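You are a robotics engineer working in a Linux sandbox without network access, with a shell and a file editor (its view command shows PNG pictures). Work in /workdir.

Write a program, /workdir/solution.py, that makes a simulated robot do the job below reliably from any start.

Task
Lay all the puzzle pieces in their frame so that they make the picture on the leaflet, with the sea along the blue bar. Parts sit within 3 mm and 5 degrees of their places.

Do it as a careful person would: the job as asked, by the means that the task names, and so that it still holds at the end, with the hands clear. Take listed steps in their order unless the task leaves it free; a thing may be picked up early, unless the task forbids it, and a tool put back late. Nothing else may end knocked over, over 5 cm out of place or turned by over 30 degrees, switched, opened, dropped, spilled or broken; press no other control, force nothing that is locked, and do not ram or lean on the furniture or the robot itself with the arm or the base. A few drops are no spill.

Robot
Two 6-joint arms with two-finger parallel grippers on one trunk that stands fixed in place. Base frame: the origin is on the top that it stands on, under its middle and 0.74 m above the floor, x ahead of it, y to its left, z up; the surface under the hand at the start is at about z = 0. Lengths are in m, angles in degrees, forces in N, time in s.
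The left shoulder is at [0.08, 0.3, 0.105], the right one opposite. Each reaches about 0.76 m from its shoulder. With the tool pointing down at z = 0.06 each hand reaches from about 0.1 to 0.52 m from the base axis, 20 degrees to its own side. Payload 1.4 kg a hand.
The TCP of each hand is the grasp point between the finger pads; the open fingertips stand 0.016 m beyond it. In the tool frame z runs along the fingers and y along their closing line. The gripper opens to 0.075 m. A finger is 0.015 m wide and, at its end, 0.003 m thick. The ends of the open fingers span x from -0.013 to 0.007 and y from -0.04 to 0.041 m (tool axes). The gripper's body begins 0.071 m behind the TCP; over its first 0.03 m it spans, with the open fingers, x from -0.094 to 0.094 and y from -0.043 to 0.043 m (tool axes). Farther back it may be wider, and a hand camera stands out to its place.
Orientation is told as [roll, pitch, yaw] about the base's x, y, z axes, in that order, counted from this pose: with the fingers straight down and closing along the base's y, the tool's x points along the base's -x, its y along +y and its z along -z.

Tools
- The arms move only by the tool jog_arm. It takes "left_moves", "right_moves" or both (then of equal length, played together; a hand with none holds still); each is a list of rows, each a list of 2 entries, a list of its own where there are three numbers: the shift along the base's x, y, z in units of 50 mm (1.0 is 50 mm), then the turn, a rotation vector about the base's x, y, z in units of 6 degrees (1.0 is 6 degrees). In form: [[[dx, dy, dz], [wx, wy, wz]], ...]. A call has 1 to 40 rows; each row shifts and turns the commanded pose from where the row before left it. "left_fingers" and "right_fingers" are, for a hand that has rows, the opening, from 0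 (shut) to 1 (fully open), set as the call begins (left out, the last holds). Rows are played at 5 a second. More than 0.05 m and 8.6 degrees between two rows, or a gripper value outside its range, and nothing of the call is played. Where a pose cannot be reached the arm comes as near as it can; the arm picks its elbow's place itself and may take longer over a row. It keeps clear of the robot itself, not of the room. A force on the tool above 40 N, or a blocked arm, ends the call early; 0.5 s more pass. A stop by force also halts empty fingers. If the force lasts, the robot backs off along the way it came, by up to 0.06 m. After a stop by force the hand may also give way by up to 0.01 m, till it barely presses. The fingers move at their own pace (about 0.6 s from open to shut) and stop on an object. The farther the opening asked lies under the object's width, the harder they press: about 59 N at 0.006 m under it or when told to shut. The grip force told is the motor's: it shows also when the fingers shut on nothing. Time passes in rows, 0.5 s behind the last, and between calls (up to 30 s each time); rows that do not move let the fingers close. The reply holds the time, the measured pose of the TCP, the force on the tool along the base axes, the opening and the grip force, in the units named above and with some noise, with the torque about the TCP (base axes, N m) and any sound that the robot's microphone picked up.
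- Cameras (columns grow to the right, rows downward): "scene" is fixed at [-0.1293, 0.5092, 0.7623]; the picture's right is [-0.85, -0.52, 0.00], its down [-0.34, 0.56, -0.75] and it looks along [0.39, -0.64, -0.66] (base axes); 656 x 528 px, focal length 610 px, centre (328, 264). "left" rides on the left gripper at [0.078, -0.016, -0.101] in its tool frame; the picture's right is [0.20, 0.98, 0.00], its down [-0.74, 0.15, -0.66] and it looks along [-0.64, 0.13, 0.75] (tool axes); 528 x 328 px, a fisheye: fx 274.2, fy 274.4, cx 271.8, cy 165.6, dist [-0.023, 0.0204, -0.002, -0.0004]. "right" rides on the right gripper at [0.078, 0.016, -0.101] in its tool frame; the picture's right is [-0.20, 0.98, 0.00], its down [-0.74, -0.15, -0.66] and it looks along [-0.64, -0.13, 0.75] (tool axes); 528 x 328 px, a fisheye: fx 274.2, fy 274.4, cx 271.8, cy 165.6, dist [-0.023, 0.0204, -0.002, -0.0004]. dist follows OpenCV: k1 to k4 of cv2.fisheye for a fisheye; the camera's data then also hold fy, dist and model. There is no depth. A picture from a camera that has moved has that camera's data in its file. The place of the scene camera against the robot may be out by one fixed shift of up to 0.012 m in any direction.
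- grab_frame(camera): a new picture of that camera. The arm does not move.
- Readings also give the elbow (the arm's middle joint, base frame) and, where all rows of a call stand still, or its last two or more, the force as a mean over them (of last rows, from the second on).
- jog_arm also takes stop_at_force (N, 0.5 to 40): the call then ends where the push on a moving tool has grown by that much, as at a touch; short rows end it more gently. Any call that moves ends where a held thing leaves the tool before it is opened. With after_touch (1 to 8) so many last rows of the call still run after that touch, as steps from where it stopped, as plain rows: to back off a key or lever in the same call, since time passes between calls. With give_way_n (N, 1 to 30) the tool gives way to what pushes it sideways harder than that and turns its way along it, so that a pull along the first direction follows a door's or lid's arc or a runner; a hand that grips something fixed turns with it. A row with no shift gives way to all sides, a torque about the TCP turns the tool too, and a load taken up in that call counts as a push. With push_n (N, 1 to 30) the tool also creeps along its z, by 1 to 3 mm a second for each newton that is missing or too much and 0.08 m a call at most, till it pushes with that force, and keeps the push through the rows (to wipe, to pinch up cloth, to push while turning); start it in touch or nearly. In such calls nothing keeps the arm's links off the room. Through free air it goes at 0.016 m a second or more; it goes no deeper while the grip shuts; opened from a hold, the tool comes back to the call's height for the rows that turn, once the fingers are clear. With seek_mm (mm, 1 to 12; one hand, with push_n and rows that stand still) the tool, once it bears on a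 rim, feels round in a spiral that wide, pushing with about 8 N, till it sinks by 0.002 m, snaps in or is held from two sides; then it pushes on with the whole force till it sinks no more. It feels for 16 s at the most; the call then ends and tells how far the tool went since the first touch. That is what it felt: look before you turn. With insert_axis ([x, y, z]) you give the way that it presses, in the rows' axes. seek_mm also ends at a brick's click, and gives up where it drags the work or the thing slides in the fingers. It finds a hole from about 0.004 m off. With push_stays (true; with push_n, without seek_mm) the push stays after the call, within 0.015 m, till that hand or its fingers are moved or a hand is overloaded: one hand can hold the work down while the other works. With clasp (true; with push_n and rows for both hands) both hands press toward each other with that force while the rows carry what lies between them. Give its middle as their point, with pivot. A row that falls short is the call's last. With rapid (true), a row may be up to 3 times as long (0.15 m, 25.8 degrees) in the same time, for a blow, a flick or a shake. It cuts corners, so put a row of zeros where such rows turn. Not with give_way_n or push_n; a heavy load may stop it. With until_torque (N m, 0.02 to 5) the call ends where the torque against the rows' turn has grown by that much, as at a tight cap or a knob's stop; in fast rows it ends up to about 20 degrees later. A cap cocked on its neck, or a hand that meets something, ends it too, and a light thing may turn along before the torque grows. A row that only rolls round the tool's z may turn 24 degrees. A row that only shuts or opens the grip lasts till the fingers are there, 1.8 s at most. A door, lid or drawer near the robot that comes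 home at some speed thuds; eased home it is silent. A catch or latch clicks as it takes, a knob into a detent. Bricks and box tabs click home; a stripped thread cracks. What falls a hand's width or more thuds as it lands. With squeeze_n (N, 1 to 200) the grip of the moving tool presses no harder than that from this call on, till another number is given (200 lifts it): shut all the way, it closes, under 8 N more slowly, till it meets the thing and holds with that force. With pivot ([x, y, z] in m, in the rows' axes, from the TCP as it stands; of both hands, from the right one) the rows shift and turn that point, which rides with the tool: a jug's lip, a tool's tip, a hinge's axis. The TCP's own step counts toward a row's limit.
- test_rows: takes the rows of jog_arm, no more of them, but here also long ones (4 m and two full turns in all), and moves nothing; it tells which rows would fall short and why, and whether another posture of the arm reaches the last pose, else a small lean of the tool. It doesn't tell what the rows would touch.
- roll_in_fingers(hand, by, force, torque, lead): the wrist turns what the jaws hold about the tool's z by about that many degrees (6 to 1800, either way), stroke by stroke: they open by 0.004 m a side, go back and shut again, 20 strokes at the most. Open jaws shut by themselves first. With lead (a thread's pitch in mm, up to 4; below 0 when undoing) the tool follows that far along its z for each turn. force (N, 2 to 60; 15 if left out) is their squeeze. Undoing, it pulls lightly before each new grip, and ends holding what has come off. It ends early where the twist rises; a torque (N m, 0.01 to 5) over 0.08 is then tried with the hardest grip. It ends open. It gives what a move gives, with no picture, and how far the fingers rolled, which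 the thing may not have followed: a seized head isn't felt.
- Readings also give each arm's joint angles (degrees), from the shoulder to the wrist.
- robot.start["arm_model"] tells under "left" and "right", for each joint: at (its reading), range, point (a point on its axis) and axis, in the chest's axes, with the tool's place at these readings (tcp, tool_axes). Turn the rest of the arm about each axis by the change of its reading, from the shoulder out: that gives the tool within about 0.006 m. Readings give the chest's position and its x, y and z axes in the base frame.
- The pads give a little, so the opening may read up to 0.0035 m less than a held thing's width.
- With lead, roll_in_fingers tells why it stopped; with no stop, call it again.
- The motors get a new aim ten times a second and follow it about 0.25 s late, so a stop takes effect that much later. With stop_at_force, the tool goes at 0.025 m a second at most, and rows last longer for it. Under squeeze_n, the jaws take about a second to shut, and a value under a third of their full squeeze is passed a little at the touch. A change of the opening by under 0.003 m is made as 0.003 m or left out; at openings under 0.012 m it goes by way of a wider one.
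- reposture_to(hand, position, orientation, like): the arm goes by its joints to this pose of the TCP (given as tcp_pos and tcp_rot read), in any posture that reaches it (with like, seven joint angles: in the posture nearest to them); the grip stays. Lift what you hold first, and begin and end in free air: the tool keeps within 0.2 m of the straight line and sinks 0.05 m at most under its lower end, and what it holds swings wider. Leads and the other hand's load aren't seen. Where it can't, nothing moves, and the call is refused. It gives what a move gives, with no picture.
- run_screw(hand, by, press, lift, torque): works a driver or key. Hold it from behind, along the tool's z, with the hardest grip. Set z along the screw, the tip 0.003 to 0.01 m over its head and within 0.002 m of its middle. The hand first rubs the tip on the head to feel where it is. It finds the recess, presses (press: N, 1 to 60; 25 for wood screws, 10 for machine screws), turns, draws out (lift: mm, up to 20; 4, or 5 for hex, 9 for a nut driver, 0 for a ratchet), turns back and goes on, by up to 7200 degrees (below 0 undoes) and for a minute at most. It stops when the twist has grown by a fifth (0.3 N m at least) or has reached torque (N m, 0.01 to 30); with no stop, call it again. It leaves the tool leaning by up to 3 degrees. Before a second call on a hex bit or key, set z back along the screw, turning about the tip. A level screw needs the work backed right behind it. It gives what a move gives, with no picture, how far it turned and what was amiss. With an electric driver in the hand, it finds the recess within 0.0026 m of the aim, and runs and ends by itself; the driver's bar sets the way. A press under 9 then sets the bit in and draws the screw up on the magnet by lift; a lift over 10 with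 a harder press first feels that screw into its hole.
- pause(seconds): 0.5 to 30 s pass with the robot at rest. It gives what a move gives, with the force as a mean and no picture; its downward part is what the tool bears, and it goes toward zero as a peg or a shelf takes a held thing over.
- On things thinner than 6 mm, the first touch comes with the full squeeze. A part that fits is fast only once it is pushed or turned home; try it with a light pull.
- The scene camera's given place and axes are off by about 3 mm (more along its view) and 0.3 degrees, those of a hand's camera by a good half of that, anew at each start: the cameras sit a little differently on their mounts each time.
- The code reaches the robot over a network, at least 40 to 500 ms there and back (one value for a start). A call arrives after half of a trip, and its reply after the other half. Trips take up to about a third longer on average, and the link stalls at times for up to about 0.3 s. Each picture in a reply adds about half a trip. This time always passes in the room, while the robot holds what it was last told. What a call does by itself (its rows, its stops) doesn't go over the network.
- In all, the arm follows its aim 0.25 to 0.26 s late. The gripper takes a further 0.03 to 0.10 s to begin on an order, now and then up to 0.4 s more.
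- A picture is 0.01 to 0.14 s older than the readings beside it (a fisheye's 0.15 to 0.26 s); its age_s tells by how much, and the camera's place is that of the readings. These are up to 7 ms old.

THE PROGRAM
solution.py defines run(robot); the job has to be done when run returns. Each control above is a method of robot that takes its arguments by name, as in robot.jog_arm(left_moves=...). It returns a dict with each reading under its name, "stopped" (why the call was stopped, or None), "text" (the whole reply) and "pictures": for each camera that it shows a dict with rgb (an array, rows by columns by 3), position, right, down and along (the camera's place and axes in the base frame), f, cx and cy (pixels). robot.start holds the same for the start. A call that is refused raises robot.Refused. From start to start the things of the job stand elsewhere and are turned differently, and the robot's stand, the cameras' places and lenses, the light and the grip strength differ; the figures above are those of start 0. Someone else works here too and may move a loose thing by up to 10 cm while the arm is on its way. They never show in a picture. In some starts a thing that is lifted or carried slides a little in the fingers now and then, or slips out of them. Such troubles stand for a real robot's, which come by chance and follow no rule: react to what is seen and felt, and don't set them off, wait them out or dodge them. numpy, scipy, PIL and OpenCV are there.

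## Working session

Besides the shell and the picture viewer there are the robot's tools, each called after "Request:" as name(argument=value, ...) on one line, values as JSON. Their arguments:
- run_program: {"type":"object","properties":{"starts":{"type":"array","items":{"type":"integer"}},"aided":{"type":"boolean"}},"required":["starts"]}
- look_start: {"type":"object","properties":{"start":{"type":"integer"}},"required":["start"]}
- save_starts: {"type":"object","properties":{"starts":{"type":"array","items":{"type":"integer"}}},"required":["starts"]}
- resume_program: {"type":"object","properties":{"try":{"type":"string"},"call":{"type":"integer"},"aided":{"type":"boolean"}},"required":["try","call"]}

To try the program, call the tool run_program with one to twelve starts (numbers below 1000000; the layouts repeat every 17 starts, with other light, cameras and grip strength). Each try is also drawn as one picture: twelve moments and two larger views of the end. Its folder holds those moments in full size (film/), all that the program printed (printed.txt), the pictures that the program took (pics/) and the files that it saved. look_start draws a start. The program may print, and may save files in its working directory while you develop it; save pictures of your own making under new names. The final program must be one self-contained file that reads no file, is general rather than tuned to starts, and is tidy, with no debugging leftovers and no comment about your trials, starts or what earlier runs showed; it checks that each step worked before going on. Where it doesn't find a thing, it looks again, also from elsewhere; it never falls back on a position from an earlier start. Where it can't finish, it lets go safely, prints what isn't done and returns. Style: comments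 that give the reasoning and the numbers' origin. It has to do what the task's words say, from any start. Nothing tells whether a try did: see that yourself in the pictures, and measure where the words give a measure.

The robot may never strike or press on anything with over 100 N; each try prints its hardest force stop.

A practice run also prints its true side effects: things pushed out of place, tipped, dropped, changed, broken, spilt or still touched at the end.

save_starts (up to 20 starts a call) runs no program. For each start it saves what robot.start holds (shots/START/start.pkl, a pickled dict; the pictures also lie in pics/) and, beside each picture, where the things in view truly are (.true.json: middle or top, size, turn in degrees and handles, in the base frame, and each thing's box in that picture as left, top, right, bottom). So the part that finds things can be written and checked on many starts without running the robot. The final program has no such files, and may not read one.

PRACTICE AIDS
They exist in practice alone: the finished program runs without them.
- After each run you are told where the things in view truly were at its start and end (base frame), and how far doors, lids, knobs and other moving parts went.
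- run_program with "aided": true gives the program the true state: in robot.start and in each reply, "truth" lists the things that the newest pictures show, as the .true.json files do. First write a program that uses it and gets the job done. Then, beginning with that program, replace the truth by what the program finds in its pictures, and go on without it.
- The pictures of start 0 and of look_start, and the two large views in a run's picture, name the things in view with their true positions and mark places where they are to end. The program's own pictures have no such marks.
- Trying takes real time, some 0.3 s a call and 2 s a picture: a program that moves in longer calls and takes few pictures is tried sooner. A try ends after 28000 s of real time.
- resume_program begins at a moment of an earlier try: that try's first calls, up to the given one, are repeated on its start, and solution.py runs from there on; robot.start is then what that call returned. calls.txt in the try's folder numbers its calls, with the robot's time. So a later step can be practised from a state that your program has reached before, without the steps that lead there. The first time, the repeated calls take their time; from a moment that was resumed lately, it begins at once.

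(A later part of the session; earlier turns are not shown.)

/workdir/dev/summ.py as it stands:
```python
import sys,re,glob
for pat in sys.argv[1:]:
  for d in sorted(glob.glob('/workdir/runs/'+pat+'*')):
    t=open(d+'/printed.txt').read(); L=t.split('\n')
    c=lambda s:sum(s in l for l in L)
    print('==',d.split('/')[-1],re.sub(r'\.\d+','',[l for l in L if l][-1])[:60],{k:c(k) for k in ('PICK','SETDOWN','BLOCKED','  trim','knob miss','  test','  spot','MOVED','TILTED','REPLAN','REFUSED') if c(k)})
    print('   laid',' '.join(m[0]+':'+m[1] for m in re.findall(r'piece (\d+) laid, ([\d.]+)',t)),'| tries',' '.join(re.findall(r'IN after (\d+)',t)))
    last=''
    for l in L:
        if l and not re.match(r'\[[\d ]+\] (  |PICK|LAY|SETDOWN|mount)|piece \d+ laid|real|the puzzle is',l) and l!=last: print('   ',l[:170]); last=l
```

Request:
run_program(starts=[14,11,5,9,12,6])

```text
start 14: the program ran to its end; ended at 854 s after 465 calls; force stops 0; side effects: none; picture: runs/011_start14/film.png
truly, at the start (base frame, m): puzzle frame middle [0.316, 0.15, 0.007], turned -90.0 degrees; puzzle piece middle [0.098, 0.43, 0.012], turned -162.0 degrees; puzzle piece middle [0.42, -0.11, 0.018], turned -24.0 degrees; puzzle piece middle [0.274, 0.442, 0.018], turned 175.0 degrees; puzzle piece middle [0.418, -0.222, 0.018], turned 158.0 degrees; puzzle piece middle [0.48, 0.062, 0.012], turned 3.0 degrees; puzzle piece middle [0.264, -0.054, 0.018], turned 3.0 degrees; puzzle piece middle [0.467, 0.535, 0.018], turned 104.0 degrees; puzzle piece middle [0.476, 0.152, 0.012], turned -103.0 degrees; puzzle piece middle [0.367, 0.448, 0.018], turned -6.0 degrees; puzzle piece middle [0.282, -0.18, 0.018], turned -80.0 degrees; puzzle piece middle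 [0.04, -0.151, 0.012], turned -84.0 degrees; puzzle piece middle [0.263, 0.351, 0.018], turned 0.0 degrees; round sun piece middle [0.445, 0.415, 0.018], turned -94.0 degrees; first puzzle tray middle [0.367, 0.448, 0.006], turned -90.0 degrees; second puzzle tray middle [0.356, -0.14, 0.006], turned -90.0 degrees
truly, at the end (base frame, m): puzzle frame middle [0.316, 0.15, 0.007], turned -90.0 degrees; puzzle piece middle [0.268, 0.234, 0.02], turned -90.0 degrees; puzzle piece middle [0.261, 0.185, 0.02], turned -90.0 degrees; puzzle piece middle [0.267, 0.128, 0.02], turned -90.0 degrees; puzzle piece middle [0.261, 0.073, 0.02], turned -90.0 degrees; puzzle piece middle [0.323, 0.228, 0.02], turned -90.0 degrees; puzzle piece middle [0.311, 0.172, 0.02], turned -90.0 degrees; puzzle piece middle [0.324, 0.117, 0.02], turned -89.0 degrees; puzzle piece middle [0.311, 0.067, 0.02], turned -90.0 degrees; puzzle piece middle [0.373, 0.235, 0.02], turned -90.0 degrees; puzzle piece middle [0.367, 0.185, 0.02], turned -90.0 degrees; puzzle piece middle [0.373, 0.129, 0.02], turned -90.0 degrees; puzzle piece middle [0.367, 0.072, 0.02], turned -90.0 degrees; round sun piece middle [0.344, 0.094, 0.02], turned 19.0 degrees; first puzzle tray middle [0.367, 0.448, 0.006], turned -90.0 degrees; box of coloured card middle [-0.005, -0.68, 0.029], turned -180.0 degrees
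 13.73] [-90.14   0.36   0.68   0.92   0.9 ] [0.11 0.12 0.17]
[451 833]   laid? 0 [ 0.03 -0.65 -0.07] [ 0.94  0.96  0.98 -1.87 -1.01]
[451 833]   laid? 1 [ 0.45 -0.57  0.4 ] [ 0.89  0.71  0.68 -3.03 -2.01]
[451 833]   laid? 2 [ 0.22 -0.04  0.34] [ 0.48  0.71  0.73 -0.51  0.73]
[451 833]   laid? 3 [-0.43 -0.16  0.18] [0. 0. 0. 0. 0.]
[451 833]   laid? 4 [ 0.26 -0.86 -0.14] [ 0.76  0.91  0.92 -1.92 -1.84]
[451 833]   laid? 5 [ 0.24 -0.89  0.23] [ 0.36  0.91  0.92 -1.43 -0.32]
[451 833]   laid? 6 [-0.34 -0.16  0.4 ] [0. 0. 0. 0. 0.]
[451 833]   laid? 7 [-0.35 -0.4   0.02] [0. 0. 0. 0. 0.]
[451 833]   laid? 8 [-0.37 -0.85  0.23] [ 0.91  0.96  1.   -1.44 -0.58]
[451 833]   laid? 9 [-0.34 -0.61  0.1 ] [ 0.64  0.96  0.99 -1.7  -0.94]
[451 833]   laid? 10 [ 0.19 -0.66 -0.31] [ 0.41  0.88  0.89 -1.22  0.58]
[451 833]   laid? 11 [-0.05 -0.85 -0.03] [0.04 1.   1.   0.19 0.23]
[451 833]   laid? 12 [ 0.01 -0.65  0.  ] [0. 0. 0. 0. 0.]
[454 838]   go l [350.1  145.12 120.  ] err [-2.43 -0.55  1.5   0.06  0.31  0.2 ] dq [-0.25 -0.07 -0.27  0.62 -0.14  0.45] 
[455 838]   frame [319.06 149.92  14.99] [-89.8    0.1    0.57   0.9    0.9 ] [0.1  0.2  0.16]
[455 838]   laid? 2 [ 0.14 -0.3  -0.05] [ 0.84  0.89  0.74 -5.49 -5.28]
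[455 838]   laid? 3 [-0.31 -0.83  0.28] [ 0.67  0.65  0.65 -2.52 -1.07]
[455 838]   laid? 5 [-0.06 -0.84  0.29] [ 0.95  0.95  0.95 -1.73 -0.92]
[455 838]   laid? 6 [-0.41 -0.45  0.63] [ 0.84  0.98  0.99 -1.84 -1.38]
[455 838]   laid? 7 [-0.18 -0.75 -0.33] [ 0.33  0.91  0.95 -2.68 -2.  ]
[455 838]   laid? 10 [-0.61 -0.54  0.08] [ 0.88  0.95  0.96 -1.   -0.37]
[455 838]   laid? 11 [-0.31 -0.75  0.01] [ 0.94  0.94  0.95 -0.2   0.46]
[455 838]   laid? 12 [ 0.07 -1.28 -0.  ] [ 0.57  0.92  0.96 -0.74 -0.68]
[458 842]   go l [292.86 266.35 120.  ] err [ 1.95  0.38  3.13 -0.18 -0.94  0.1 ] dq [ 0.15 -0.49 -0.27 -0.19  0.14 -0.05] 
[459 842]   frame [319.51 152.53  13.89] [-89.73   0.26   0.68   0.92   0.91] [0.12 0.1  0.17]
[459 842]   laid? 7 [-0.35 -0.4   0.02] [0. 0. 0. 0. 0.]
[462 846]   go l [310.91 137.04 120.  ] err [ 3.82 -5.05  1.07 -0.75 -0.58  0.33] dq [-0.14  0.55 -0.89 -0.59 -0.17  0.47] 
[463 846]   frame [319.91 149.09  14.67] [-89.83   0.25   0.52   0.94   0.93] [0.12 0.2  0.17]
[463 846]   laid? 7 [-0.47 -0.81 -0.07] [ 0.77  0.95  0.95 -1.82 -1.45]
[465 854]   go l [200. 520. 120.] err [-1.25  3.94  1.39  0.75  0.51  0.29] dq [ 0.18  0.24 -0.65  0.05  0.83  0.1 ] 
the puzzle is laid
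real 817.1651904582977 cpu 79.844239137 calls 465 clock 853.7

start 11: the program ran to its end; ended at 850 s after 472 calls; force stops 0; side effects: none; picture: runs/011_start11/film.png
truly, at the start (base frame, m): puzzle frame middle [0.316, -0.1, 0.007], turned -90.0 degrees; puzzle piece middle [0.169, 0.327, 0.012], turned -12.0 degrees; puzzle piece middle [0.379, -0.389, 0.018], turned -37.0 degrees; puzzle piece middle [0.247, 0.214, 0.018], turned -169.0 degrees; puzzle piece middle [0.356, -0.548, 0.018], turned 129.0 degrees; puzzle piece middle [0.477, -0.05, 0.012], turned -138.0 degrees; puzzle piece middle [0.251, -0.362, 0.018], turned 6.0 degrees; puzzle piece middle [0.461, 0.184, 0.018], turned -91.0 degrees; puzzle piece middle [0.356, 0.092, 0.018], turned -4.0 degrees; puzzle piece middle [0.356, 0.19, 0.018], turned -6.0 degrees; puzzle piece middle [0.248, -0.547, 0.018], turned 5.0 degrees; puzzle piece middle [0.243, -0.449, 0.018], turned 4.0 degrees; puzzle piece middle [0.252, 0.092, 0.018], turned 0.0 degrees; round sun piece middle [0.392, 0.27, 0.018], turned -175.0 degrees; first puzzle tray middle [0.356, 0.19, 0.006], turned -90.0 degrees; second puzzle tray middle [0.347, -0.444, 0.006], turned -87.0 degrees
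truly, at the end (base frame, m): puzzle frame middle [0.316, -0.1, 0.007], turned -90.0 degrees; puzzle piece middle [0.268, -0.016, 0.02], turned -90.0 degrees; puzzle piece middle [0.262, -0.066, 0.02], turned -91.0 degrees; puzzle piece middle [0.267, -0.122, 0.02], turned -90.0 degrees; puzzle piece middle [0.261, -0.178, 0.02], turned -90.0 degrees; puzzle piece middle [0.322, -0.022, 0.02], turned -90.0 degrees; puzzle piece middle [0.311, -0.079, 0.02], turned -90.0 degrees; puzzle piece middle [0.323, -0.134, 0.02], turned -90.0 degrees; puzzle piece middle [0.311, -0.184, 0.02], turned -90.0 degrees; puzzle piece middle [0.372, -0.015, 0.02], turned -90.0 degrees; puzzle piece middle [0.367, -0.066, 0.02], turned -89.0 degrees; puzzle piece middle [0.372, -0.122, 0.02], turned -90.0 degrees; puzzle piece middle [0.367, -0.178, 0.02], turned -90.0 degrees; round sun piece middle [0.344, -0.156, 0.02], turned -26.0 degrees; second puzzle tray middle [0.347, -0.444, 0.006], turned -87.0 degrees; first puzzle tray middle [0.356, 0.19, 0.006], turned -90.0 degrees
.27 -0.98  0.13] [ 0.01  1.    1.   -0.07 -0.06]
[452 822]   laid? 7 [ 0.25 -0.85  0.01] [0. 0. 0. 0. 0.]
[452 822]   laid? 8 [-0.38 -1.06  0.3 ] [ 0.91  0.96  0.98 -1.99 -1.91]
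[452 822]   laid? 9 [ 0.52 -0.79  0.69] [ 0.6   0.92  0.98 -2.8  -2.65]
[452 822]   laid? 10 [ 0.4  -0.87  0.1 ] [0.02 1.   0.86 0.43 0.52]
[452 822]   laid? 11 [ 0.18 -0.39  0.08] [0. 0. 0. 0. 0.]
[452 822]   laid? 12 [ 0.03 -1.02 -0.  ] [ 0.  0.  0. -0. -0.]
[455 826]   go r [301.4  -97.22 120.  ] err [-0.11 -2.77 -0.99  0.19 -0.07 -0.71] dq [-0.47 -0.59  0.9  -0.47  0.12 -0.24] 
[456 826]   frame [315.56 -99.58  14.11] [-90.94   0.43   0.55   0.98   0.9 ] [0.1  0.22 0.13]
[456 826]   laid? 3 [ 0.45 -0.52  0.43] [ 0.64  0.7   0.49 -1.96 -1.29]
[456 826]   laid? 5 [ 0.65 -0.4   0.34] [ 0.95  0.93  0.96 -1.71 -0.06]
[456 826]   laid? 6 [ 0.52 -0.77  0.02] [ 0.8   0.85  0.9  -2.17 -1.77]
[456 826]   laid? 7 [ 0.26 -1.08 -0.18] [ 0.46  0.81  0.82 -1.37 -0.46]
[456 826]   laid? 10 [ 0.17 -0.8   0.2 ] [ 0.9   0.91  0.94 -0.8   0.08]
[456 826]   laid? 11 [ 0.08 -0.43  0.09] [ 0.94  0.89  0.91 -1.84 -1.16]
[456 826]   laid? 12 [ 0.23 -1.38  0.  ] [ 0.76  0.81  1.   -1.56 -1.49]
[459 830]   go r [236.03  10.33 120.  ] err [-5.1   3.17 -1.19  0.06  0.52  1.  ] dq [ 0.75  0.31 -0.06  0.    0.45  0.25] 
[460 830]   frame [312.13 -98.09  15.55] [-90.47   0.89   0.68   0.74   0.81] [0.13 0.17 0.25]
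[460 830]   laid? 3 [ 0.38 -0.15  0.02] [0.15 0.65 0.09 0.5  0.56]
[460 830]   laid? 7 [ 0.25 -0.85  0.01] [0. 0. 0. 0. 0.]
[463 838]   go r [ 229.88 -113.12  120.  ] err [-1.92 -0.76 -1.79  0.38 -0.15 -0.3 ] dq [-0.01 -0.79  1.16 -0.72  0.21 -0.3 ] 
[464 838]   frame [313.03 -98.23  14.6 ] [-90.76   0.34   0.64   0.77   0.84] [0.1  0.15 0.17]
[464 838]   laid? 3 [ 1.22 -0.57  0.34] [ 0.44  0.83  0.62 -4.15 -2.92]
[464 838]   laid? 7 [ 0.68 -0.88  0.09] [ 0.58  0.67  0.77 -0.3   0.43]
[467 842]   go r [ 350.   -101.19  120.  ] err [ 2.24 -1.05  0.19  0.    0.18 -0.24] dq [-0.37  0.45 -0.59  0.31  0.09  0.13] 
[468 842]   frame [ 312.03 -101.36   13.19] [-91.37   0.53   0.56   0.92   0.89] [0.1  0.23 0.16]
[468 842]   laid? 3 [ 0.8  -1.07 -0.04] [ 0.9   0.73  0.71 -2.33 -2.2 ]
[470 845]   go r [ 351.97 -101.45  120.68] err [-0.3  -0.19 -0.18 -0.02  0.1  -0.  ] dq [-0.02  0.01  0.03  0.06  0.03  0.02] 
[472 850]   go r [ 200. -520.  120.] err [-1.4  -0.08  0.25 -0.45  0.79 -0.54] dq [ 0.19 -0.1   0.07  0.08 -0.9  -0.73] 
the puzzle is laid
real 851.9709548950195 cpu 81.622372917 calls 472 clock 850.4

start 5: the program ran to its end; ended at 747 s after 422 calls; force stops 0; side effects: none; picture: runs/011_start5/film.png
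truly, at the start (base frame, m): puzzle frame middle [0.316, -0.2, 0.007], turned -90.0 degrees; puzzle piece middle [0.287, 0.162, 0.018], turned -91.0 degrees; puzzle piece middle [0.438, -0.492, 0.018], turned 119.0 degrees; puzzle piece middle [0.153, 0.217, 0.012], turned 11.0 degrees; puzzle piece middle [0.365, -0.595, 0.018], turned -74.0 degrees; puzzle piece middle [0.353, -0.404, 0.018], turned -7.0 degrees; puzzle piece middle [0.254, -0.407, 0.018], turned -1.0 degrees; puzzle piece middle [0.451, 0.155, 0.018], turned 84.0 degrees; puzzle piece middle [0.356, -0.008, 0.018], turned -4.0 degrees; puzzle piece middle [0.356, 0.09, 0.018], turned -6.0 degrees; puzzle piece middle [0.228, -0.59, 0.018], turned -2.0 degrees; puzzle piece middle [0.235, -0.493, 0.018], turned -3.0 degrees; puzzle piece middle [0.252, -0.008, 0.018], turned 0.0 degrees; round sun piece middle [0.423, 0.08, 0.018], turned -39.0 degrees; second puzzle tray middle [0.339, -0.5, 0.006], turned -94.0 degrees; first puzzle tray middle [0.356, 0.09, 0.006], turned -90.0 degrees
truly, at the end (base frame, m): puzzle frame middle [0.316, -0.2, 0.007], turned -90.0 degrees; puzzle piece middle [0.268, -0.116, 0.02], turned -90.0 degrees; puzzle piece middle [0.261, -0.166, 0.02], turned -90.0 degrees; puzzle piece middle [0.266, -0.222, 0.02], turned -90.0 degrees; puzzle piece middle [0.26, -0.277, 0.02], turned -90.0 degrees; puzzle piece middle [0.322, -0.122, 0.02], turned -90.0 degrees; puzzle piece middle [0.31, -0.178, 0.02], turned -90.0 degrees; puzzle piece middle [0.323, -0.234, 0.02], turned -90.0 degrees; puzzle piece middle [0.31, -0.284, 0.02], turned -90.0 degrees; puzzle piece middle [0.372, -0.117, 0.02], turned -90.0 degrees; puzzle piece middle [0.366, -0.166, 0.02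], turned -90.0 degrees; puzzle piece middle [0.372, -0.221, 0.02], turned -89.0 degrees; puzzle piece middle [0.366, -0.278, 0.02], turned -90.0 degrees; round sun piece middle [0.344, -0.256, 0.02], turned -61.0 degrees; second puzzle tray middle [0.339, -0.5, 0.006], turned -94.0 degrees
406 719]   laid? 1 [ 1.04 -0.43  0.57] [ 0.62  0.86  0.77 -1.5  -0.35]
[406 719]   laid? 2 [ 0.33 -0.4   0.02] [ 0.4   0.49  0.5  -0.62  0.39]
[406 719]   laid? 3 [-0.21 -0.79 -0.16] [0. 0. 0. 0. 0.]
[406 719]   laid? 4 [ 0.68 -1.03  0.22] [ 0.68  0.88  0.89 -0.22  0.51]
[406 719]   laid? 5 [ 1.09 -1.6   0.26] [ 0.22  0.82  0.88 -0.63 -0.42]
[406 719]   laid? 6 [ 0.45 -0.83  0.3 ] [0. 0. 0. 0. 0.]
[406 719]   laid? 7 [ 0.09 -1.05 -0.17] [0. 0. 0. 0. 0.]
[406 719]   laid? 8 [ 0.56 -0.74 -0.04] [ 0.91  0.96  0.96 -1.65 -1.29]
[406 719]   laid? 9 [ 0.69 -1.28  0.06] [ 0.8   0.98  0.9  -2.28 -1.29]
[406 719]   laid? 10 [ 0.72 -1.14  0.43] [ 0.4   0.86  0.94 -0.85 -0.55]
[406 719]   laid? 11 [ 0.01 -1.02  0.35] [0. 0. 0. 0. 0.]
[406 719]   laid? 12 [ 0.31 -0.58 -0.  ] [0. 0. 0. 0. 0.]
[409 724]   go r [ 292.95 -195.85  120.  ] err [-0.54 -2.13  2.44 -0.16 -0.16 -0.08] dq [-0.31 -0.36 -0.26  0.5  -0.2   0.23] 
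[410 724]   frame [ 308.66 -197.4    14.07] [-90.16   0.4    0.54   0.97   0.91] [0.1  0.22 0.13]
[410 724]   laid? 2 [ 0.39 -0.25 -0.1 ] [ 0.89  0.9   0.8  -3.04 -2.3 ]
[410 724]   laid? 3 [ 0.06 -0.4   0.2 ] [ 0.7   0.77  0.67 -3.53 -3.03]
[410 724]   laid? 5 [ 0.55 -0.68  0.25] [ 0.9   0.98  0.98 -1.74 -0.57]
[410 724]   laid? 6 [ 0.42 -0.6   0.5 ] [ 0.82  0.92  0.94 -2.38 -2.1 ]
[410 724]   laid? 7 [ 0.09 -0.95 -0.46] [ 0.44  0.82  0.87 -1.63 -1.05]
[410 724]   laid? 10 [-0.06 -0.81  0.82] [ 0.9   0.91  0.93 -1.35 -0.91]
[410 724]   laid? 11 [-0.01 -0.71  0.19] [ 0.92  0.9   0.91 -1.23 -0.94]
[410 724]   laid? 12 [ 0.41 -0.31 -0.  ] [ 0.79  0.94  1.   -2.42 -2.39]
[413 728]   go r [222.6  -94.48 120.  ] err [-1.45  0.05  2.24  0.27  0.13 -0.31] dq [ 0.03 -0.37 -0.11  0.39  0.29 -0.34] 
[414 728]   frame [ 307.1  -194.25   14.6 ] [-90.19   1.18   0.68   0.79   0.82] [0.14 0.12 0.23]
[414 728]   laid? 7 [ 0.09 -1.05 -0.17] [0. 0. 0. 0. 0.]
[417 738]   go r [ 248.78 -199.62  120.  ] err [ 0.54 -2.15  1.6  -0.07 -0.25 -0.46] dq [-0.5  -0.3  -0.16  0.24 -0.13  0.04] 
[418 738]   frame [ 307.25 -197.97   13.7 ] [-90.4    0.49   0.55   0.96   0.91] [0.09 0.23 0.18]
[418 738]   laid? 7 [-0.   -0.68 -0.37] [ 0.86  0.89  0.91 -2.1  -1.78]
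[420 742]   go r [ 250.12 -201.39  121.25] err [ 0.4  -0.49  0.39 -0.1  -0.02 -0.2 ] dq [-0.07  0.03 -0.13  0.1  -0.11 -0.12] 
[422 747]   go r [ 200. -520.  120.] err [-1.31 -0.4   0.37 -0.34  0.63 -0.42] dq [ 0.08 -0.04 -0.03  0.12 -0.71 -0.5 ] 
the puzzle is laid
real 747.3933689594269 cpu 57.216409011 calls 422 clock 746.6

start 9: the program ran to its end; ended at 3470 s after 1894 calls; force stops 0; side effects: none; picture: runs/011_start9/film.png
truly, at the start (base frame, m): puzzle frame middle [0.266, 0.2, 0.007], turned -90.0 degrees; puzzle piece middle [0.208, 0.589, 0.018], turned -1.0 degrees; puzzle piece middle [0.406, -0.094, 0.018], turned -4.0 degrees; puzzle piece middle [0.104, 0.572, 0.012], turned -75.0 degrees; puzzle piece middle [0.309, -0.094, 0.018], turned -6.0 degrees; puzzle piece middle [0.334, -0.009, 0.018], turned 166.0 degrees; puzzle piece middle [0.409, 0.434, 0.018], turned -172.0 degrees; puzzle piece middle [0.306, 0.392, 0.018], turned -4.0 degrees; puzzle piece middle [0.318, 0.513, 0.018], turned -104.0 degrees; puzzle piece middle [0.237, -0.192, 0.018], turned -162.0 degrees; puzzle piece middle [0.049, -0.098, 0.012], turned -14.0 degrees; puzzle piece middle [0.202, 0.392, 0.018], turned 0.0 degrees; round sun piece middle [0.408, 0.573, 0.018], turned 128.0 degrees; puzzle leaflet middle [0.586, 0.2, 0.133], turned -90.0 degrees; second puzzle tray middle [0.315, -0.095, 0.006], turned -90.0 degrees; first puzzle tray middle [0.306, 0.49, 0.006], turned -90.0 degrees
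truly, at the end (base frame, m): puzzle frame middle [0.267, 0.198, 0.007], turned -89.0 degrees; puzzle piece middle [0.217, 0.282, 0.02], turned -89.0 degrees; puzzle piece middle [0.211, 0.233, 0.02], turned -90.0 degrees; puzzle piece middle [0.219, 0.176, 0.02], turned -89.0 degrees; puzzle piece middle [0.213, 0.12, 0.02], turned -89.0 degrees; puzzle piece middle [0.272, 0.277, 0.02], turned -89.0 degrees; puzzle piece middle [0.261, 0.221, 0.02], turned -89.0 degrees; puzzle piece middle [0.275, 0.165, 0.02], turned -89.0 degrees; puzzle piece middle [0.264, 0.115, 0.02], turned -89.0 degrees; puzzle piece middle [0.322, 0.283, 0.02], turned -89.0 degrees; puzzle piece middle [0.317, 0.234, 0.02], turned -89.0 degrees; puzzle piece middle [0.324, 0.179, 0.02], turned -89.0 degrees; puzzle piece middle [0.319, 0.121, 0.02], turned -89.0 degrees; round sun piece middle [0.297, 0.144, 0.02], turned -121.0 degrees; first puzzle tray middle [0.306, 0.49, 0.006], turned -90.0 degrees; box of coloured card middle [-0.055, -0.63, 0.029], turned -180.0 degrees
-1.14 -0.27  0.26] [ 0.36  0.74  0.8  -0.3   0.64]
[1872 3432]   laid? 11 [-0.47  0.81  0.82] [0. 0. 0. 0. 0.]
[1872 3432]   laid? 12 [-0.99  0.63 -0.01] [0. 0. 0. 0. 0.]
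[1875 3439]   go l [306.85 170.86 120.  ] err [ 2.59 -2.09  0.01 -0.   -0.04 -0.15] dq [-0.04  0.67 -0.63 -0.07  0.02 -0.11] 
[1876 3439]   frame [258.14 194.12  13.84] [-91.09   0.25   0.62   0.84   0.91] [0.09 0.14 0.13]
[1876 3439]   laid? 2 [-0.65  0.82  0.37] [ 0.87  0.88  0.87 -3.56 -3.26]
[1876 3439]   laid? 3 [-0.47  0.57  0.4 ] [ 0.28  0.96  0.96 -0.46  0.39]
[1876 3439]   laid? 5 [-0.73 -0.42 -0.09] [ 0.92  0.98  0.98 -2.52 -2.32]
[1876 3439]   laid? 6 [-0.72  0.49  0.58] [ 0.88  0.94  0.95 -1.26 -0.56]
[1876 3439]   laid? 7 [-0.25  0.79  0.03] [ 0.41  0.93  0.97 -2.79 -2.59]
[1876 3439]   laid? 10 [-0.91  0.04  0.  ] [ 0.88  0.92  0.94 -2.25 -1.91]
[1876 3439]   laid? 11 [-0.38  0.54  0.54] [ 0.94  0.95  0.95 -1.71 -1.4 ]
[1876 3439]   laid? 12 [-0.86  0.26 -0.01] [ 0.71  0.97  1.   -1.6  -1.57]
[1879 3446]   go l [229.83 314.73 120.  ] err [-0.55  1.29  0.27  0.46  0.04 -0.32] dq [-0.03 -0.13  0.08  0.16  0.44 -0.29] 
[1880 3446]   frame [255.06 196.5   13.25] [-91.27   0.63   0.67   0.9    0.91] [0.11 0.1  0.18]
[1880 3446]   laid? 3 [-0.41  0.53  0.14] [0. 0. 0. 0. 0.]
[1880 3446]   laid? 7 [-0.19  0.98  0.25] [0. 0. 0. 0. 0.]
[1883 3452]   go l [251.33 180.68 120.  ] err [ 0.49 -1.97 -0.96 -0.16 -0.1   0.13] dq [-0.24  0.24  0.02 -0.44 -0.05  0.38] 
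[1884 3452]   frame [257.86 194.18  14.13] [-91.13   0.2    0.53   0.96   0.97] [0.11 0.18 0.15]
[1884 3452]   laid? 3 [-0.64  0.44  0.06] [ 0.3   0.93  0.96 -2.86 -2.7 ]
[1884 3452]   laid? 7 [-0.42  0.84  0.03] [ 0.84  0.96  0.95 -1.68 -1.47]
[1887 3456]   go l [347.98 170.7  120.  ] err [ 2.49 -1.34 -0.59 -0.2  -0.55 -0.01] dq [-0.03  0.09  0.09 -0.76  0.11  0.02] 
[1888 3456]   frame [258.35 195.34  13.83] [-90.74   0.07   0.63   0.93   0.93] [0.09 0.13 0.15]
[1888 3456]   laid? 3 [-0.41  0.45  0.81] [ 0.49  0.96  0.96 -2.67 -2.  ]
[1891 3461]   go l [308.81 314.19 120.  ] err [ 0.28 -0.44  0.01  0.48 -0.3  -0.05] dq [-0.44 -0.16  0.23 -0.31  0.51  0.38] 
[1892 3461]   frame [256.39 197.43  13.23] [-91.08   0.54   0.66   0.94   0.92] [0.11 0.11 0.22]
[1892 3461]   laid? 3 [-0.02  0.71  0.94] [ 0.57  0.72  0.8  -1.66 -0.7 ]
[1894 3470]   go l [200. 520. 120.] err [-2.65  0.82 -2.    0.57  0.86 -0.18] dq [-0.09 -0.16  0.64 -0.5   1.03 -0.09] 
the puzzle is laid
real 3183.9420845508575 cpu 370.827521898 calls 1894 clock 3470.1

start 12: the program ran to its end; ended at 944 s after 535 calls; force stops 0; side effects: none; picture: runs/011_start12/film.png
truly, at the start (base frame, m): puzzle frame middle [0.32, -0.206, 0.007], turned -90.0 degrees; puzzle piece middle [0.303, 0.182, 0.018], turned -137.0 degrees; puzzle piece middle [0.448, -0.598, 0.018], turned -82.0 degrees; puzzle piece middle [0.115, 0.123, 0.012], turned 177.0 degrees; puzzle piece middle [0.356, -0.499, 0.018], turned -6.0 degrees; puzzle piece middle [0.402, -0.415, 0.018], turned -172.0 degrees; puzzle piece middle [0.271, -0.412, 0.018], turned 2.0 degrees; puzzle piece middle [0.461, 0.084, 0.018], turned -91.0 degrees; puzzle piece middle [0.356, -0.008, 0.018], turned -4.0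 degrees; puzzle piece middle [0.356, 0.09, 0.018], turned -6.0 degrees; puzzle piece middle [0.118, -0.439, 0.012], turned 160.0 degrees; puzzle piece middle [0.141, -0.564, 0.012], turned 65.0 degrees; puzzle piece middle [0.252, -0.008, 0.018], turned 0.0 degrees; round sun piece middle [0.44, 0.189, 0.018], turned 96.0 degrees; first puzzle tray middle [0.356, 0.09, 0.006], turned -90.0 degrees; second puzzle tray middle [0.361, -0.5, 0.006], turned -91.0 degrees
truly, at the end (base frame, m): puzzle frame middle [0.32, -0.206, 0.007], turned -90.0 degrees; puzzle piece middle [0.271, -0.122, 0.02], turned -90.0 degrees; puzzle piece middle [0.265, -0.172, 0.02], turned -90.0 degrees; puzzle piece middle [0.27, -0.229, 0.02], turned -90.0 degrees; puzzle piece middle [0.264, -0.284, 0.02], turned -90.0 degrees; puzzle piece middle [0.326, -0.129, 0.02], turned -90.0 degrees; puzzle piece middle [0.314, -0.185, 0.02], turned -90.0 degrees; puzzle piece middle [0.326, -0.24, 0.02], turned -90.0 degrees; puzzle piece middle [0.314, -0.29, 0.02], turned -90.0 degrees; puzzle piece middle [0.375, -0.123, 0.02], turned -90.0 degrees; puzzle piece middle [0.369, -0.173, 0.02], turned -90.0 degrees; puzzle piece middle [0.375, -0.229, 0.02], turned -90.0 degrees; puzzle piece middle [0.369, -0.285, 0.02], turned -90.0 degrees; round sun piece middle [0.347, -0.263, 0.02], turned -163.0 degrees; second puzzle tray middle [0.361, -0.5, 0.006], turned -91.0 degrees
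aid? 0 [ 0.25 -0.32 -0.26] [ 0.93  0.91  0.92 -0.77 -0.43]
[519 924]   laid? 1 [ 0.38 -0.41  0.16] [ 0.94  0.88  0.71 -2.87 -1.32]
[519 924]   laid? 2 [ 0.77 -0.28 -0.19] [ 0.88  0.78  0.74 -1.26 -0.21]
[519 924]   laid? 3 [ 0.39 -0.34  0.47] [ 0.68  0.68  0.7  -2.8  -1.91]
[519 924]   laid? 4 [ 0.7  -0.95 -0.13] [ 0.71  0.89  0.9  -0.05  0.86]
[519 924]   laid? 5 [ 0.94 -0.8  -0.59] [ 0.35  0.9   0.82 -4.01 -3.31]
[519 924]   laid? 6 [ 0.64 -0.65  0.62] [0.13 0.92 0.84 0.46 0.48]
[519 924]   laid? 7 [-0.19 -1.18  0.21] [0.03 0.33 0.42 0.86 1.02]
[519 924]   laid? 8 [ 0.89 -1.08 -0.09] [ 0.93  0.96  0.99 -2.57 -2.4 ]
[519 924]   laid? 9 [ 1.6  -1.36 -0.46] [ 0.5   0.97  0.98 -2.8  -2.72]
[519 924]   laid? 10 [ 0.63 -1.38  0.09] [0. 0. 0. 0. 0.]
[519 924]   laid? 11 [ 0.17 -1.51 -0.23] [0. 0. 0. 0. 0.]
[519 924]   laid? 12 [ 0.44 -1.22 -0.  ] [0. 0. 0. 0. 0.]
[522 928]   go r [ 306.59 -202.97  120.  ] err [-1.97  1.06  1.41  0.3  -0.   -0.4 ] dq [ 0.13 -0.51  0.22  0.22  0.29 -0.53] 
[523 928]   frame [ 321.08 -205.01   13.7 ] [-89.87   0.14   0.56   0.95   0.91] [0.1  0.22 0.12]
[523 928]   laid? 5 [ 0.64 -0.67 -0.15] [ 0.95  0.97  0.97 -2.   -1.04]
[523 928]   laid? 6 [ 0.67 -0.75  0.01] [ 0.8   0.92  0.94 -2.52 -1.91]
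[523 928]   laid? 7 [ 0.06 -1.15 -0.27] [0.42 0.81 0.85 0.7  1.46]
[523 928]   laid? 9 [ 1.12 -1.24 -0.16] [ 0.88  0.99  1.   -1.97 -1.35]
[523 928]   laid? 10 [ 0.89 -1.08 -0.06] [ 0.9   0.89  0.9  -1.58 -0.92]
[523 928]   laid? 11 [ 0.42 -1.09 -0.3 ] [ 0.91  0.88  0.9  -0.77 -0.33]
[523 928]   laid? 12 [ 0.81 -1.09 -0.  ] [ 0.76  0.84  1.   -1.56 -1.54]
[526 932]   go r [ 235.68 -100.51  120.  ] err [-0.18  3.45 -0.39  0.26  0.64 -0.12] dq [ 0.22  0.73 -0.51  0.11  0.6  -0.34] 
[527 932]   frame [ 319.62 -201.88   14.35] [-89.48   0.63   0.69   0.85   0.85] [0.13 0.14 0.22]
[527 932]   laid? 7 [-0.18 -1.18  0.21] [0. 0. 0. 0. 0.]
[530 936]   go r [ 262.9 -207.   120. ] err [-2.32  0.49  1.77  0.33 -0.11 -0.28] dq [ 0.04 -0.7   0.2   0.32  0.29 -0.33] 
[531 936]   frame [ 319.9 -205.8   13.5] [-89.81   0.16   0.55   0.9    0.89] [0.09 0.23 0.18]
[531 936]   laid? 7 [-0.28 -0.79 -0.04] [ 0.87  0.86  0.89 -1.9  -1.13]
[533 940]   go r [ 259.79 -206.4   121.07] err [-0.22  0.71  0.79  0.24 -0.27 -0.3 ] dq [ 0.06 -0.36  0.13 -0.09  0.17 -0.37] 
[535 944]   go r [ 200. -520.  120.] err [-1.67 -2.04 -0.37 -0.57  0.48  0.52] dq [-0.01 -0.02  0.08 -0.28 -0.71  0.53] 
the puzzle is laid
real 995.2386214733124 cpu 57.018988954 calls 535 clock 944.2

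start 6: the program ran to its end; ended at 582 s after 327 calls; force stops 0; side effects: none; picture: runs/011_start6/film.png
truly, at the start (base frame, m): puzzle frame middle [0.266, 0.2, 0.007], turned -90.0 degrees; puzzle piece middle [0.217, 0.59, 0.018], turned 0.0 degrees; puzzle piece middle [0.421, -0.064, 0.018], turned -116.0 degrees; puzzle piece middle [0.223, 0.485, 0.018], turned 175.0 degrees; puzzle piece middle [0.3, -0.089, 0.018], turned -6.0 degrees; puzzle piece middle [0.337, 0.012, 0.018], turned 90.0 degrees; puzzle piece middle [0.214, -0.004, 0.018], turned 3.0 degrees; puzzle piece middle [0.42, 0.558, 0.018], turned -134.0 degrees; puzzle piece middle [0.419, 0.256, 0.012], turned 27.0 degrees; puzzle piece middle [0.33, 0.447, 0.018], turned 141.0 degrees; puzzle piece middle [0.202, -0.188, 0.018], turned 2.0 degrees; puzzle piece middle [0.093, -0.084, 0.012], turned -92.0 degrees; puzzle piece middle [0.212, 0.394, 0.018], turned 0.0 degrees; round sun piece middle [0.33, 0.557, 0.018], turned 156.0 degrees; first puzzle tray middle [0.315, 0.492, 0.006], turned -90.0 degrees; second puzzle tray middle [0.306, -0.09, 0.006], turned -90.0 degrees
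truly, at the end (base frame, m): puzzle frame middle [0.266, 0.2, 0.007], turned -90.0 degrees; puzzle piece middle [0.218, 0.284, 0.02], turned -90.0 degrees; puzzle piece middle [0.211, 0.235, 0.02], turned -90.0 degrees; puzzle piece middle [0.217, 0.178, 0.02], turned -90.0 degrees; puzzle piece middle [0.212, 0.122, 0.02], turned -89.0 degrees; puzzle piece middle [0.272, 0.278, 0.02], turned -90.0 degrees; puzzle piece middle [0.261, 0.223, 0.02], turned -90.0 degrees; puzzle piece middle [0.273, 0.167, 0.02], turned -89.0 degrees; puzzle piece middle [0.262, 0.117, 0.02], turned -90.0 degrees; puzzle piece middle [0.322, 0.284, 0.02], turned -90.0 degrees; puzzle piece middle [0.316, 0.235, 0.02], turned -89.0 degrees; puzzle piece middle [0.322, 0.179, 0.02], turned -90.0 degrees; puzzle piece middle [0.317, 0.123, 0.02], turned -90.0 degrees; round sun piece middle [0.294, 0.145, 0.02], turned -110.0 degrees; first puzzle tray middle [0.315, 0.492, 0.006], turned -90.0 degrees; box of coloured card middle [-0.055, -0.63, 0.029], turned -180.0 degrees
 205.87  13.31] [-89.95   0.41   0.66   0.94   0.9 ] [0.12 0.11 0.17]
[313 559]   laid? 0 [ 0.01 -0.54 -0.15] [ 0.94  0.94  0.96 -1.41 -0.85]
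[313 559]   laid? 1 [ 0.23 -0.59  0.15] [ 0.89  0.81  0.76 -1.81 -0.87]
[313 559]   laid? 2 [ 0.76 -0.29  0.36] [0.53 0.73 0.75 0.41 1.03]
[313 559]   laid? 3 [-0.15  0.65  0.36] [ 0.07  0.55  0.61 -0.42 -0.37]
[313 559]   laid? 4 [ 0.31 -1.06 -0.04] [ 0.75  0.88  0.88 -1.89 -1.15]
[313 559]   laid? 5 [ 0.16 -1.04 -0.25] [ 0.37  0.91  0.89 -2.4  -1.77]
[313 559]   laid? 6 [-0.28 -0.58  0.4 ] [0. 0. 0. 0. 0.]
[313 559]   laid? 7 [-0.53 -0.15  0.29] [0. 0. 0. 0. 0.]
[313 559]   laid? 8 [ 0.14 -1.42  0.1 ] [ 0.92  0.97  1.   -2.35 -1.93]
[313 559]   laid? 9 [ 0.24 -1.14  0.62] [ 0.58  0.96  0.97 -2.46 -1.67]
[313 559]   laid? 10 [ 0.47 -1.08  0.11] [0.33 0.86 0.94 0.44 0.58]
[313 559]   laid? 11 [-0.33 -0.45  0.19] [0. 0. 0. 0. 0.]
[313 559]   laid? 12 [-0.94 -0.67 -0.  ] [0. 0. 0. 0. 0.]
[316 564]   go l [295.75 197.55 120.  ] err [-0.76 -3.58 -1.1  -0.7   0.01  0.23] dq [-0.38 -0.01  0.16 -0.53 -0.59  0.61] 
[317 564]   frame [266.73 202.51  13.93] [-89.91   0.5    0.55   0.93   0.92] [0.11 0.2  0.16]
[317 564]   laid? 2 [ 0.49 -0.53  0.11] [ 0.84  0.85  0.76 -3.61 -2.75]
[317 564]   laid? 3 [0.61 0.25 1.11] [ 0.64  0.93  0.96 -3.51 -2.72]
[317 564]   laid? 5 [-0.1  -0.99 -0.  ] [ 0.9   0.97  0.99 -2.24 -1.94]
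[317 564]   laid? 6 [-0.03 -0.77  0.61] [ 0.87  0.96  0.96 -1.24 -0.59]
[317 564]   laid? 7 [ 0.1  -0.36  0.04] [ 0.34  0.89  0.92 -2.78 -2.25]
[317 564]   laid? 10 [-0.12 -1.04  0.12] [ 0.89  0.92  0.95 -0.8   0.16]
[317 564]   laid? 11 [-0.45 -0.53  0.54] [ 0.94  0.94  0.93 -0.25  0.52]
[317 564]   laid? 12 [-0.44 -1.34 -0.  ] [ 0.6   0.92  1.   -0.79 -0.73]
[320 569]   go l [233.11 320.64 120.  ] err [-2.02  0.28 -0.14 -0.16 -0.14 -0.3 ] dq [ 0.16 -0.68  0.4   0.13 -0.14 -0.45] 
[321 569]   frame [264.25 204.57  13.52] [-90.15   0.52   0.67   0.94   0.91] [0.12 0.11 0.19]
[321 569]   laid? 7 [-0.53 -0.15  0.29] [0. 0. 0. 0. 0.]
[324 573]   go l [258.44 187.85 120.  ] err [ 0.08 -3.35 -1.39 -0.63  0.25  0.45] dq [-0.16  0.37 -0.09 -0.5  -0.64  0.61] 
[325 573]   frame [266.71 201.84  14.34] [-89.91   0.46   0.51   0.95   0.91] [0.13 0.2  0.17]
[325 573]   laid? 7 [-0.5  -0.53  0.2 ] [ 0.8   0.93  0.94 -1.71 -1.55]
[327 582]   go l [200. 520. 120.] err [-2.39  0.73 -0.82  0.48  0.46 -0.15] dq [ 0.08 -0.28  0.48 -0.36  0.64 -0.23] 
the puzzle is laid
real 577.9114289283752 cpu 32.221037658 calls 327 clock 581.9
```

```bash
cd /workdir && python3 dev/summ.py 011 | cut -c1-260 | head -150; wc -l src/*.py
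```

```text
== 011_start11 real 851 cpu 81 calls 472 clock 850 {'PICK': 16, 'SETDOWN': 3, '  trim': 31, 'knob miss': 26, '  test': 11}
   laid 0:0.7 1:0.0 3:0.2 4:0.8 5:1.2 8:1.8 9:0.9 10:1.4 11:0.6 2:0.5 7:0.6 6:0.7 12:1.0 | tries 5 4 4 6 5 6 3 8 3 9 4 3 4
== 011_start12 real 995 cpu 57 calls 535 clock 944 {'PICK': 19, 'SETDOWN': 3, 'BLOCKED': 2, '  trim': 53, 'knob miss': 24, 'TILTED': 3}
   laid 1:0.1 2:0.3 3:0.2 0:0.2 4:1.0 5:0.5 7:0.8 8:1.6 9:1.8 10:2.4 11:1.3 6:0.7 12:1.3 | tries 3 4 8 3 2 5 4 7 8 3 3 10 18 9 4 2
    piece 9: it does not lie right
    piece 10: it does not lie right
    piece 11: it does not lie right
    [445 790] STOP stopped in row 12 (left hand): the held thing left the tool; the commanded pose is now the measured one [] [409.94  74.34  76.88] [0.0, -0.1, 0.0]
    piece 6: the left arm stopped in row 12 (left hand): the held thing left the tool; the commanded pose is now the measured one
== 011_start14 real 817 cpu 79 calls 465 clock 853 {'PICK': 16, 'SETDOWN': 3, '  trim': 33, 'knob miss': 22, '  test': 1, '  spot': 1}
   laid 0:0.5 2:0.4 4:0.5 5:1.4 6:0.5 7:0.8 8:1.1 9:0.9 11:1.0 3:0.7 10:0.6 1:0.3 12:0.6 | tries 3 6 5 3 3 4 3 9 4 4 7 7 3
== 011_start5 real 747 cpu 57 calls 422 clock 746 {'PICK': 17, 'SETDOWN': 2, '  trim': 28, 'knob miss': 22}
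   laid 0:0.8 1:0.7 3:0.7 4:0.9 5:1.5 7:0.5 8:0.8 9:1.3 10:2.1 11:1.2 2:0.3 6:0.9 12:0.7 | tries 5 3 2 3 3 3 7 3 8 3 3 5 4 3 3
    piece 10: it does not lie right
    piece 11: it does not lie right
== 011_start6 real 577 cpu 32 calls 327 clock 581 {'PICK': 13, '  trim': 23, 'knob miss': 15}
   laid 1:0.1 2:0.4 0:0.3 3:0.6 4:1.1 5:0.7 6:0.3 7:0.6 8:1.6 9:1.1 10:1.2 11:0.8 12:1.2 | tries 3 5 2 3 5 4 5 5 3 5 3 6 3
== 011_start9 real 3183 cpu 370 calls 1894 clock 3470 {'PICK': 45, 'SETDOWN': 1, 'BLOCKED': 1, '  trim': 93, 'knob miss': 49}
   laid 0:0.5 1:0.4 2:0.2 3:0.4 4:1.0 5:0.3 6:0.4 7:0.5 8:0.5 11:1.1 9:0.6 10:0.8 12:0.8 3:0.5 3:0.2 3:0.4 3:0.4 3:0.2 3:0.3 3:0.4 3:0.6 3:0.3 3:0.5 3:0.2 3:0.8 3:0.5 3:0.4 3:0.9 3:0.4 3:0.7 3:0.3 3:0.3 3:0.6 3:0.6 3:0.5 3:0.3 3:0.4 3:0.4 3:0.7 3:0.4 3:0.1 3:1
    [366 772] NOT RIGHT {3}
    [411 844] NOT RIGHT {3}
    [456 916] NOT RIGHT {3}
    [507 1004] NOT RIGHT {3}
    [554 1080] NOT RIGHT {3}
    [601 1158] NOT RIGHT {3}
    [654 1250] NOT RIGHT {3}
    [701 1328] NOT RIGHT {3}
    [748 1405] NOT RIGHT {3}
    [799 1495] NOT RIGHT {3}
    [850 1581] NOT RIGHT {3}
    [903 1673] NOT RIGHT {3}
    [956 1765] NOT RIGHT {3}
    [1009 1861] NOT RIGHT {3}
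    [1058 1948] NOT RIGHT {3}
    [1118 2058] NOT RIGHT {3}
    [1169 2156] NOT RIGHT {3}
    [1218 2250] NOT RIGHT {3}
    [1265 2338] NOT RIGHT {3}
    [1312 2425] NOT RIGHT {3}
    [1359 2513] NOT RIGHT {3}
    [1416 2626] NOT RIGHT {3}
    [1463 2713] NOT RIGHT {3}
    [1510 2796] NOT RIGHT {3}
    [1557 2880] NOT RIGHT {3}
    [1602 2955] NOT RIGHT {3}
    [1649 3034] NOT RIGHT {3}
    [1696 3114] NOT RIGHT {3}
    [1743 3196] NOT RIGHT {3}
    [1796 3294] NOT RIGHT {3}
    [1845 3380] NOT RIGHT {3}
  277 src/a_model.py
  250 src/b_vision.py
  371 src/c_arm.py
  646 src/d_job.py
   25 src/dbg.py
   58 src/x1.py
   43 src/x2.py
   31 src/x3.py
 1701 total
```

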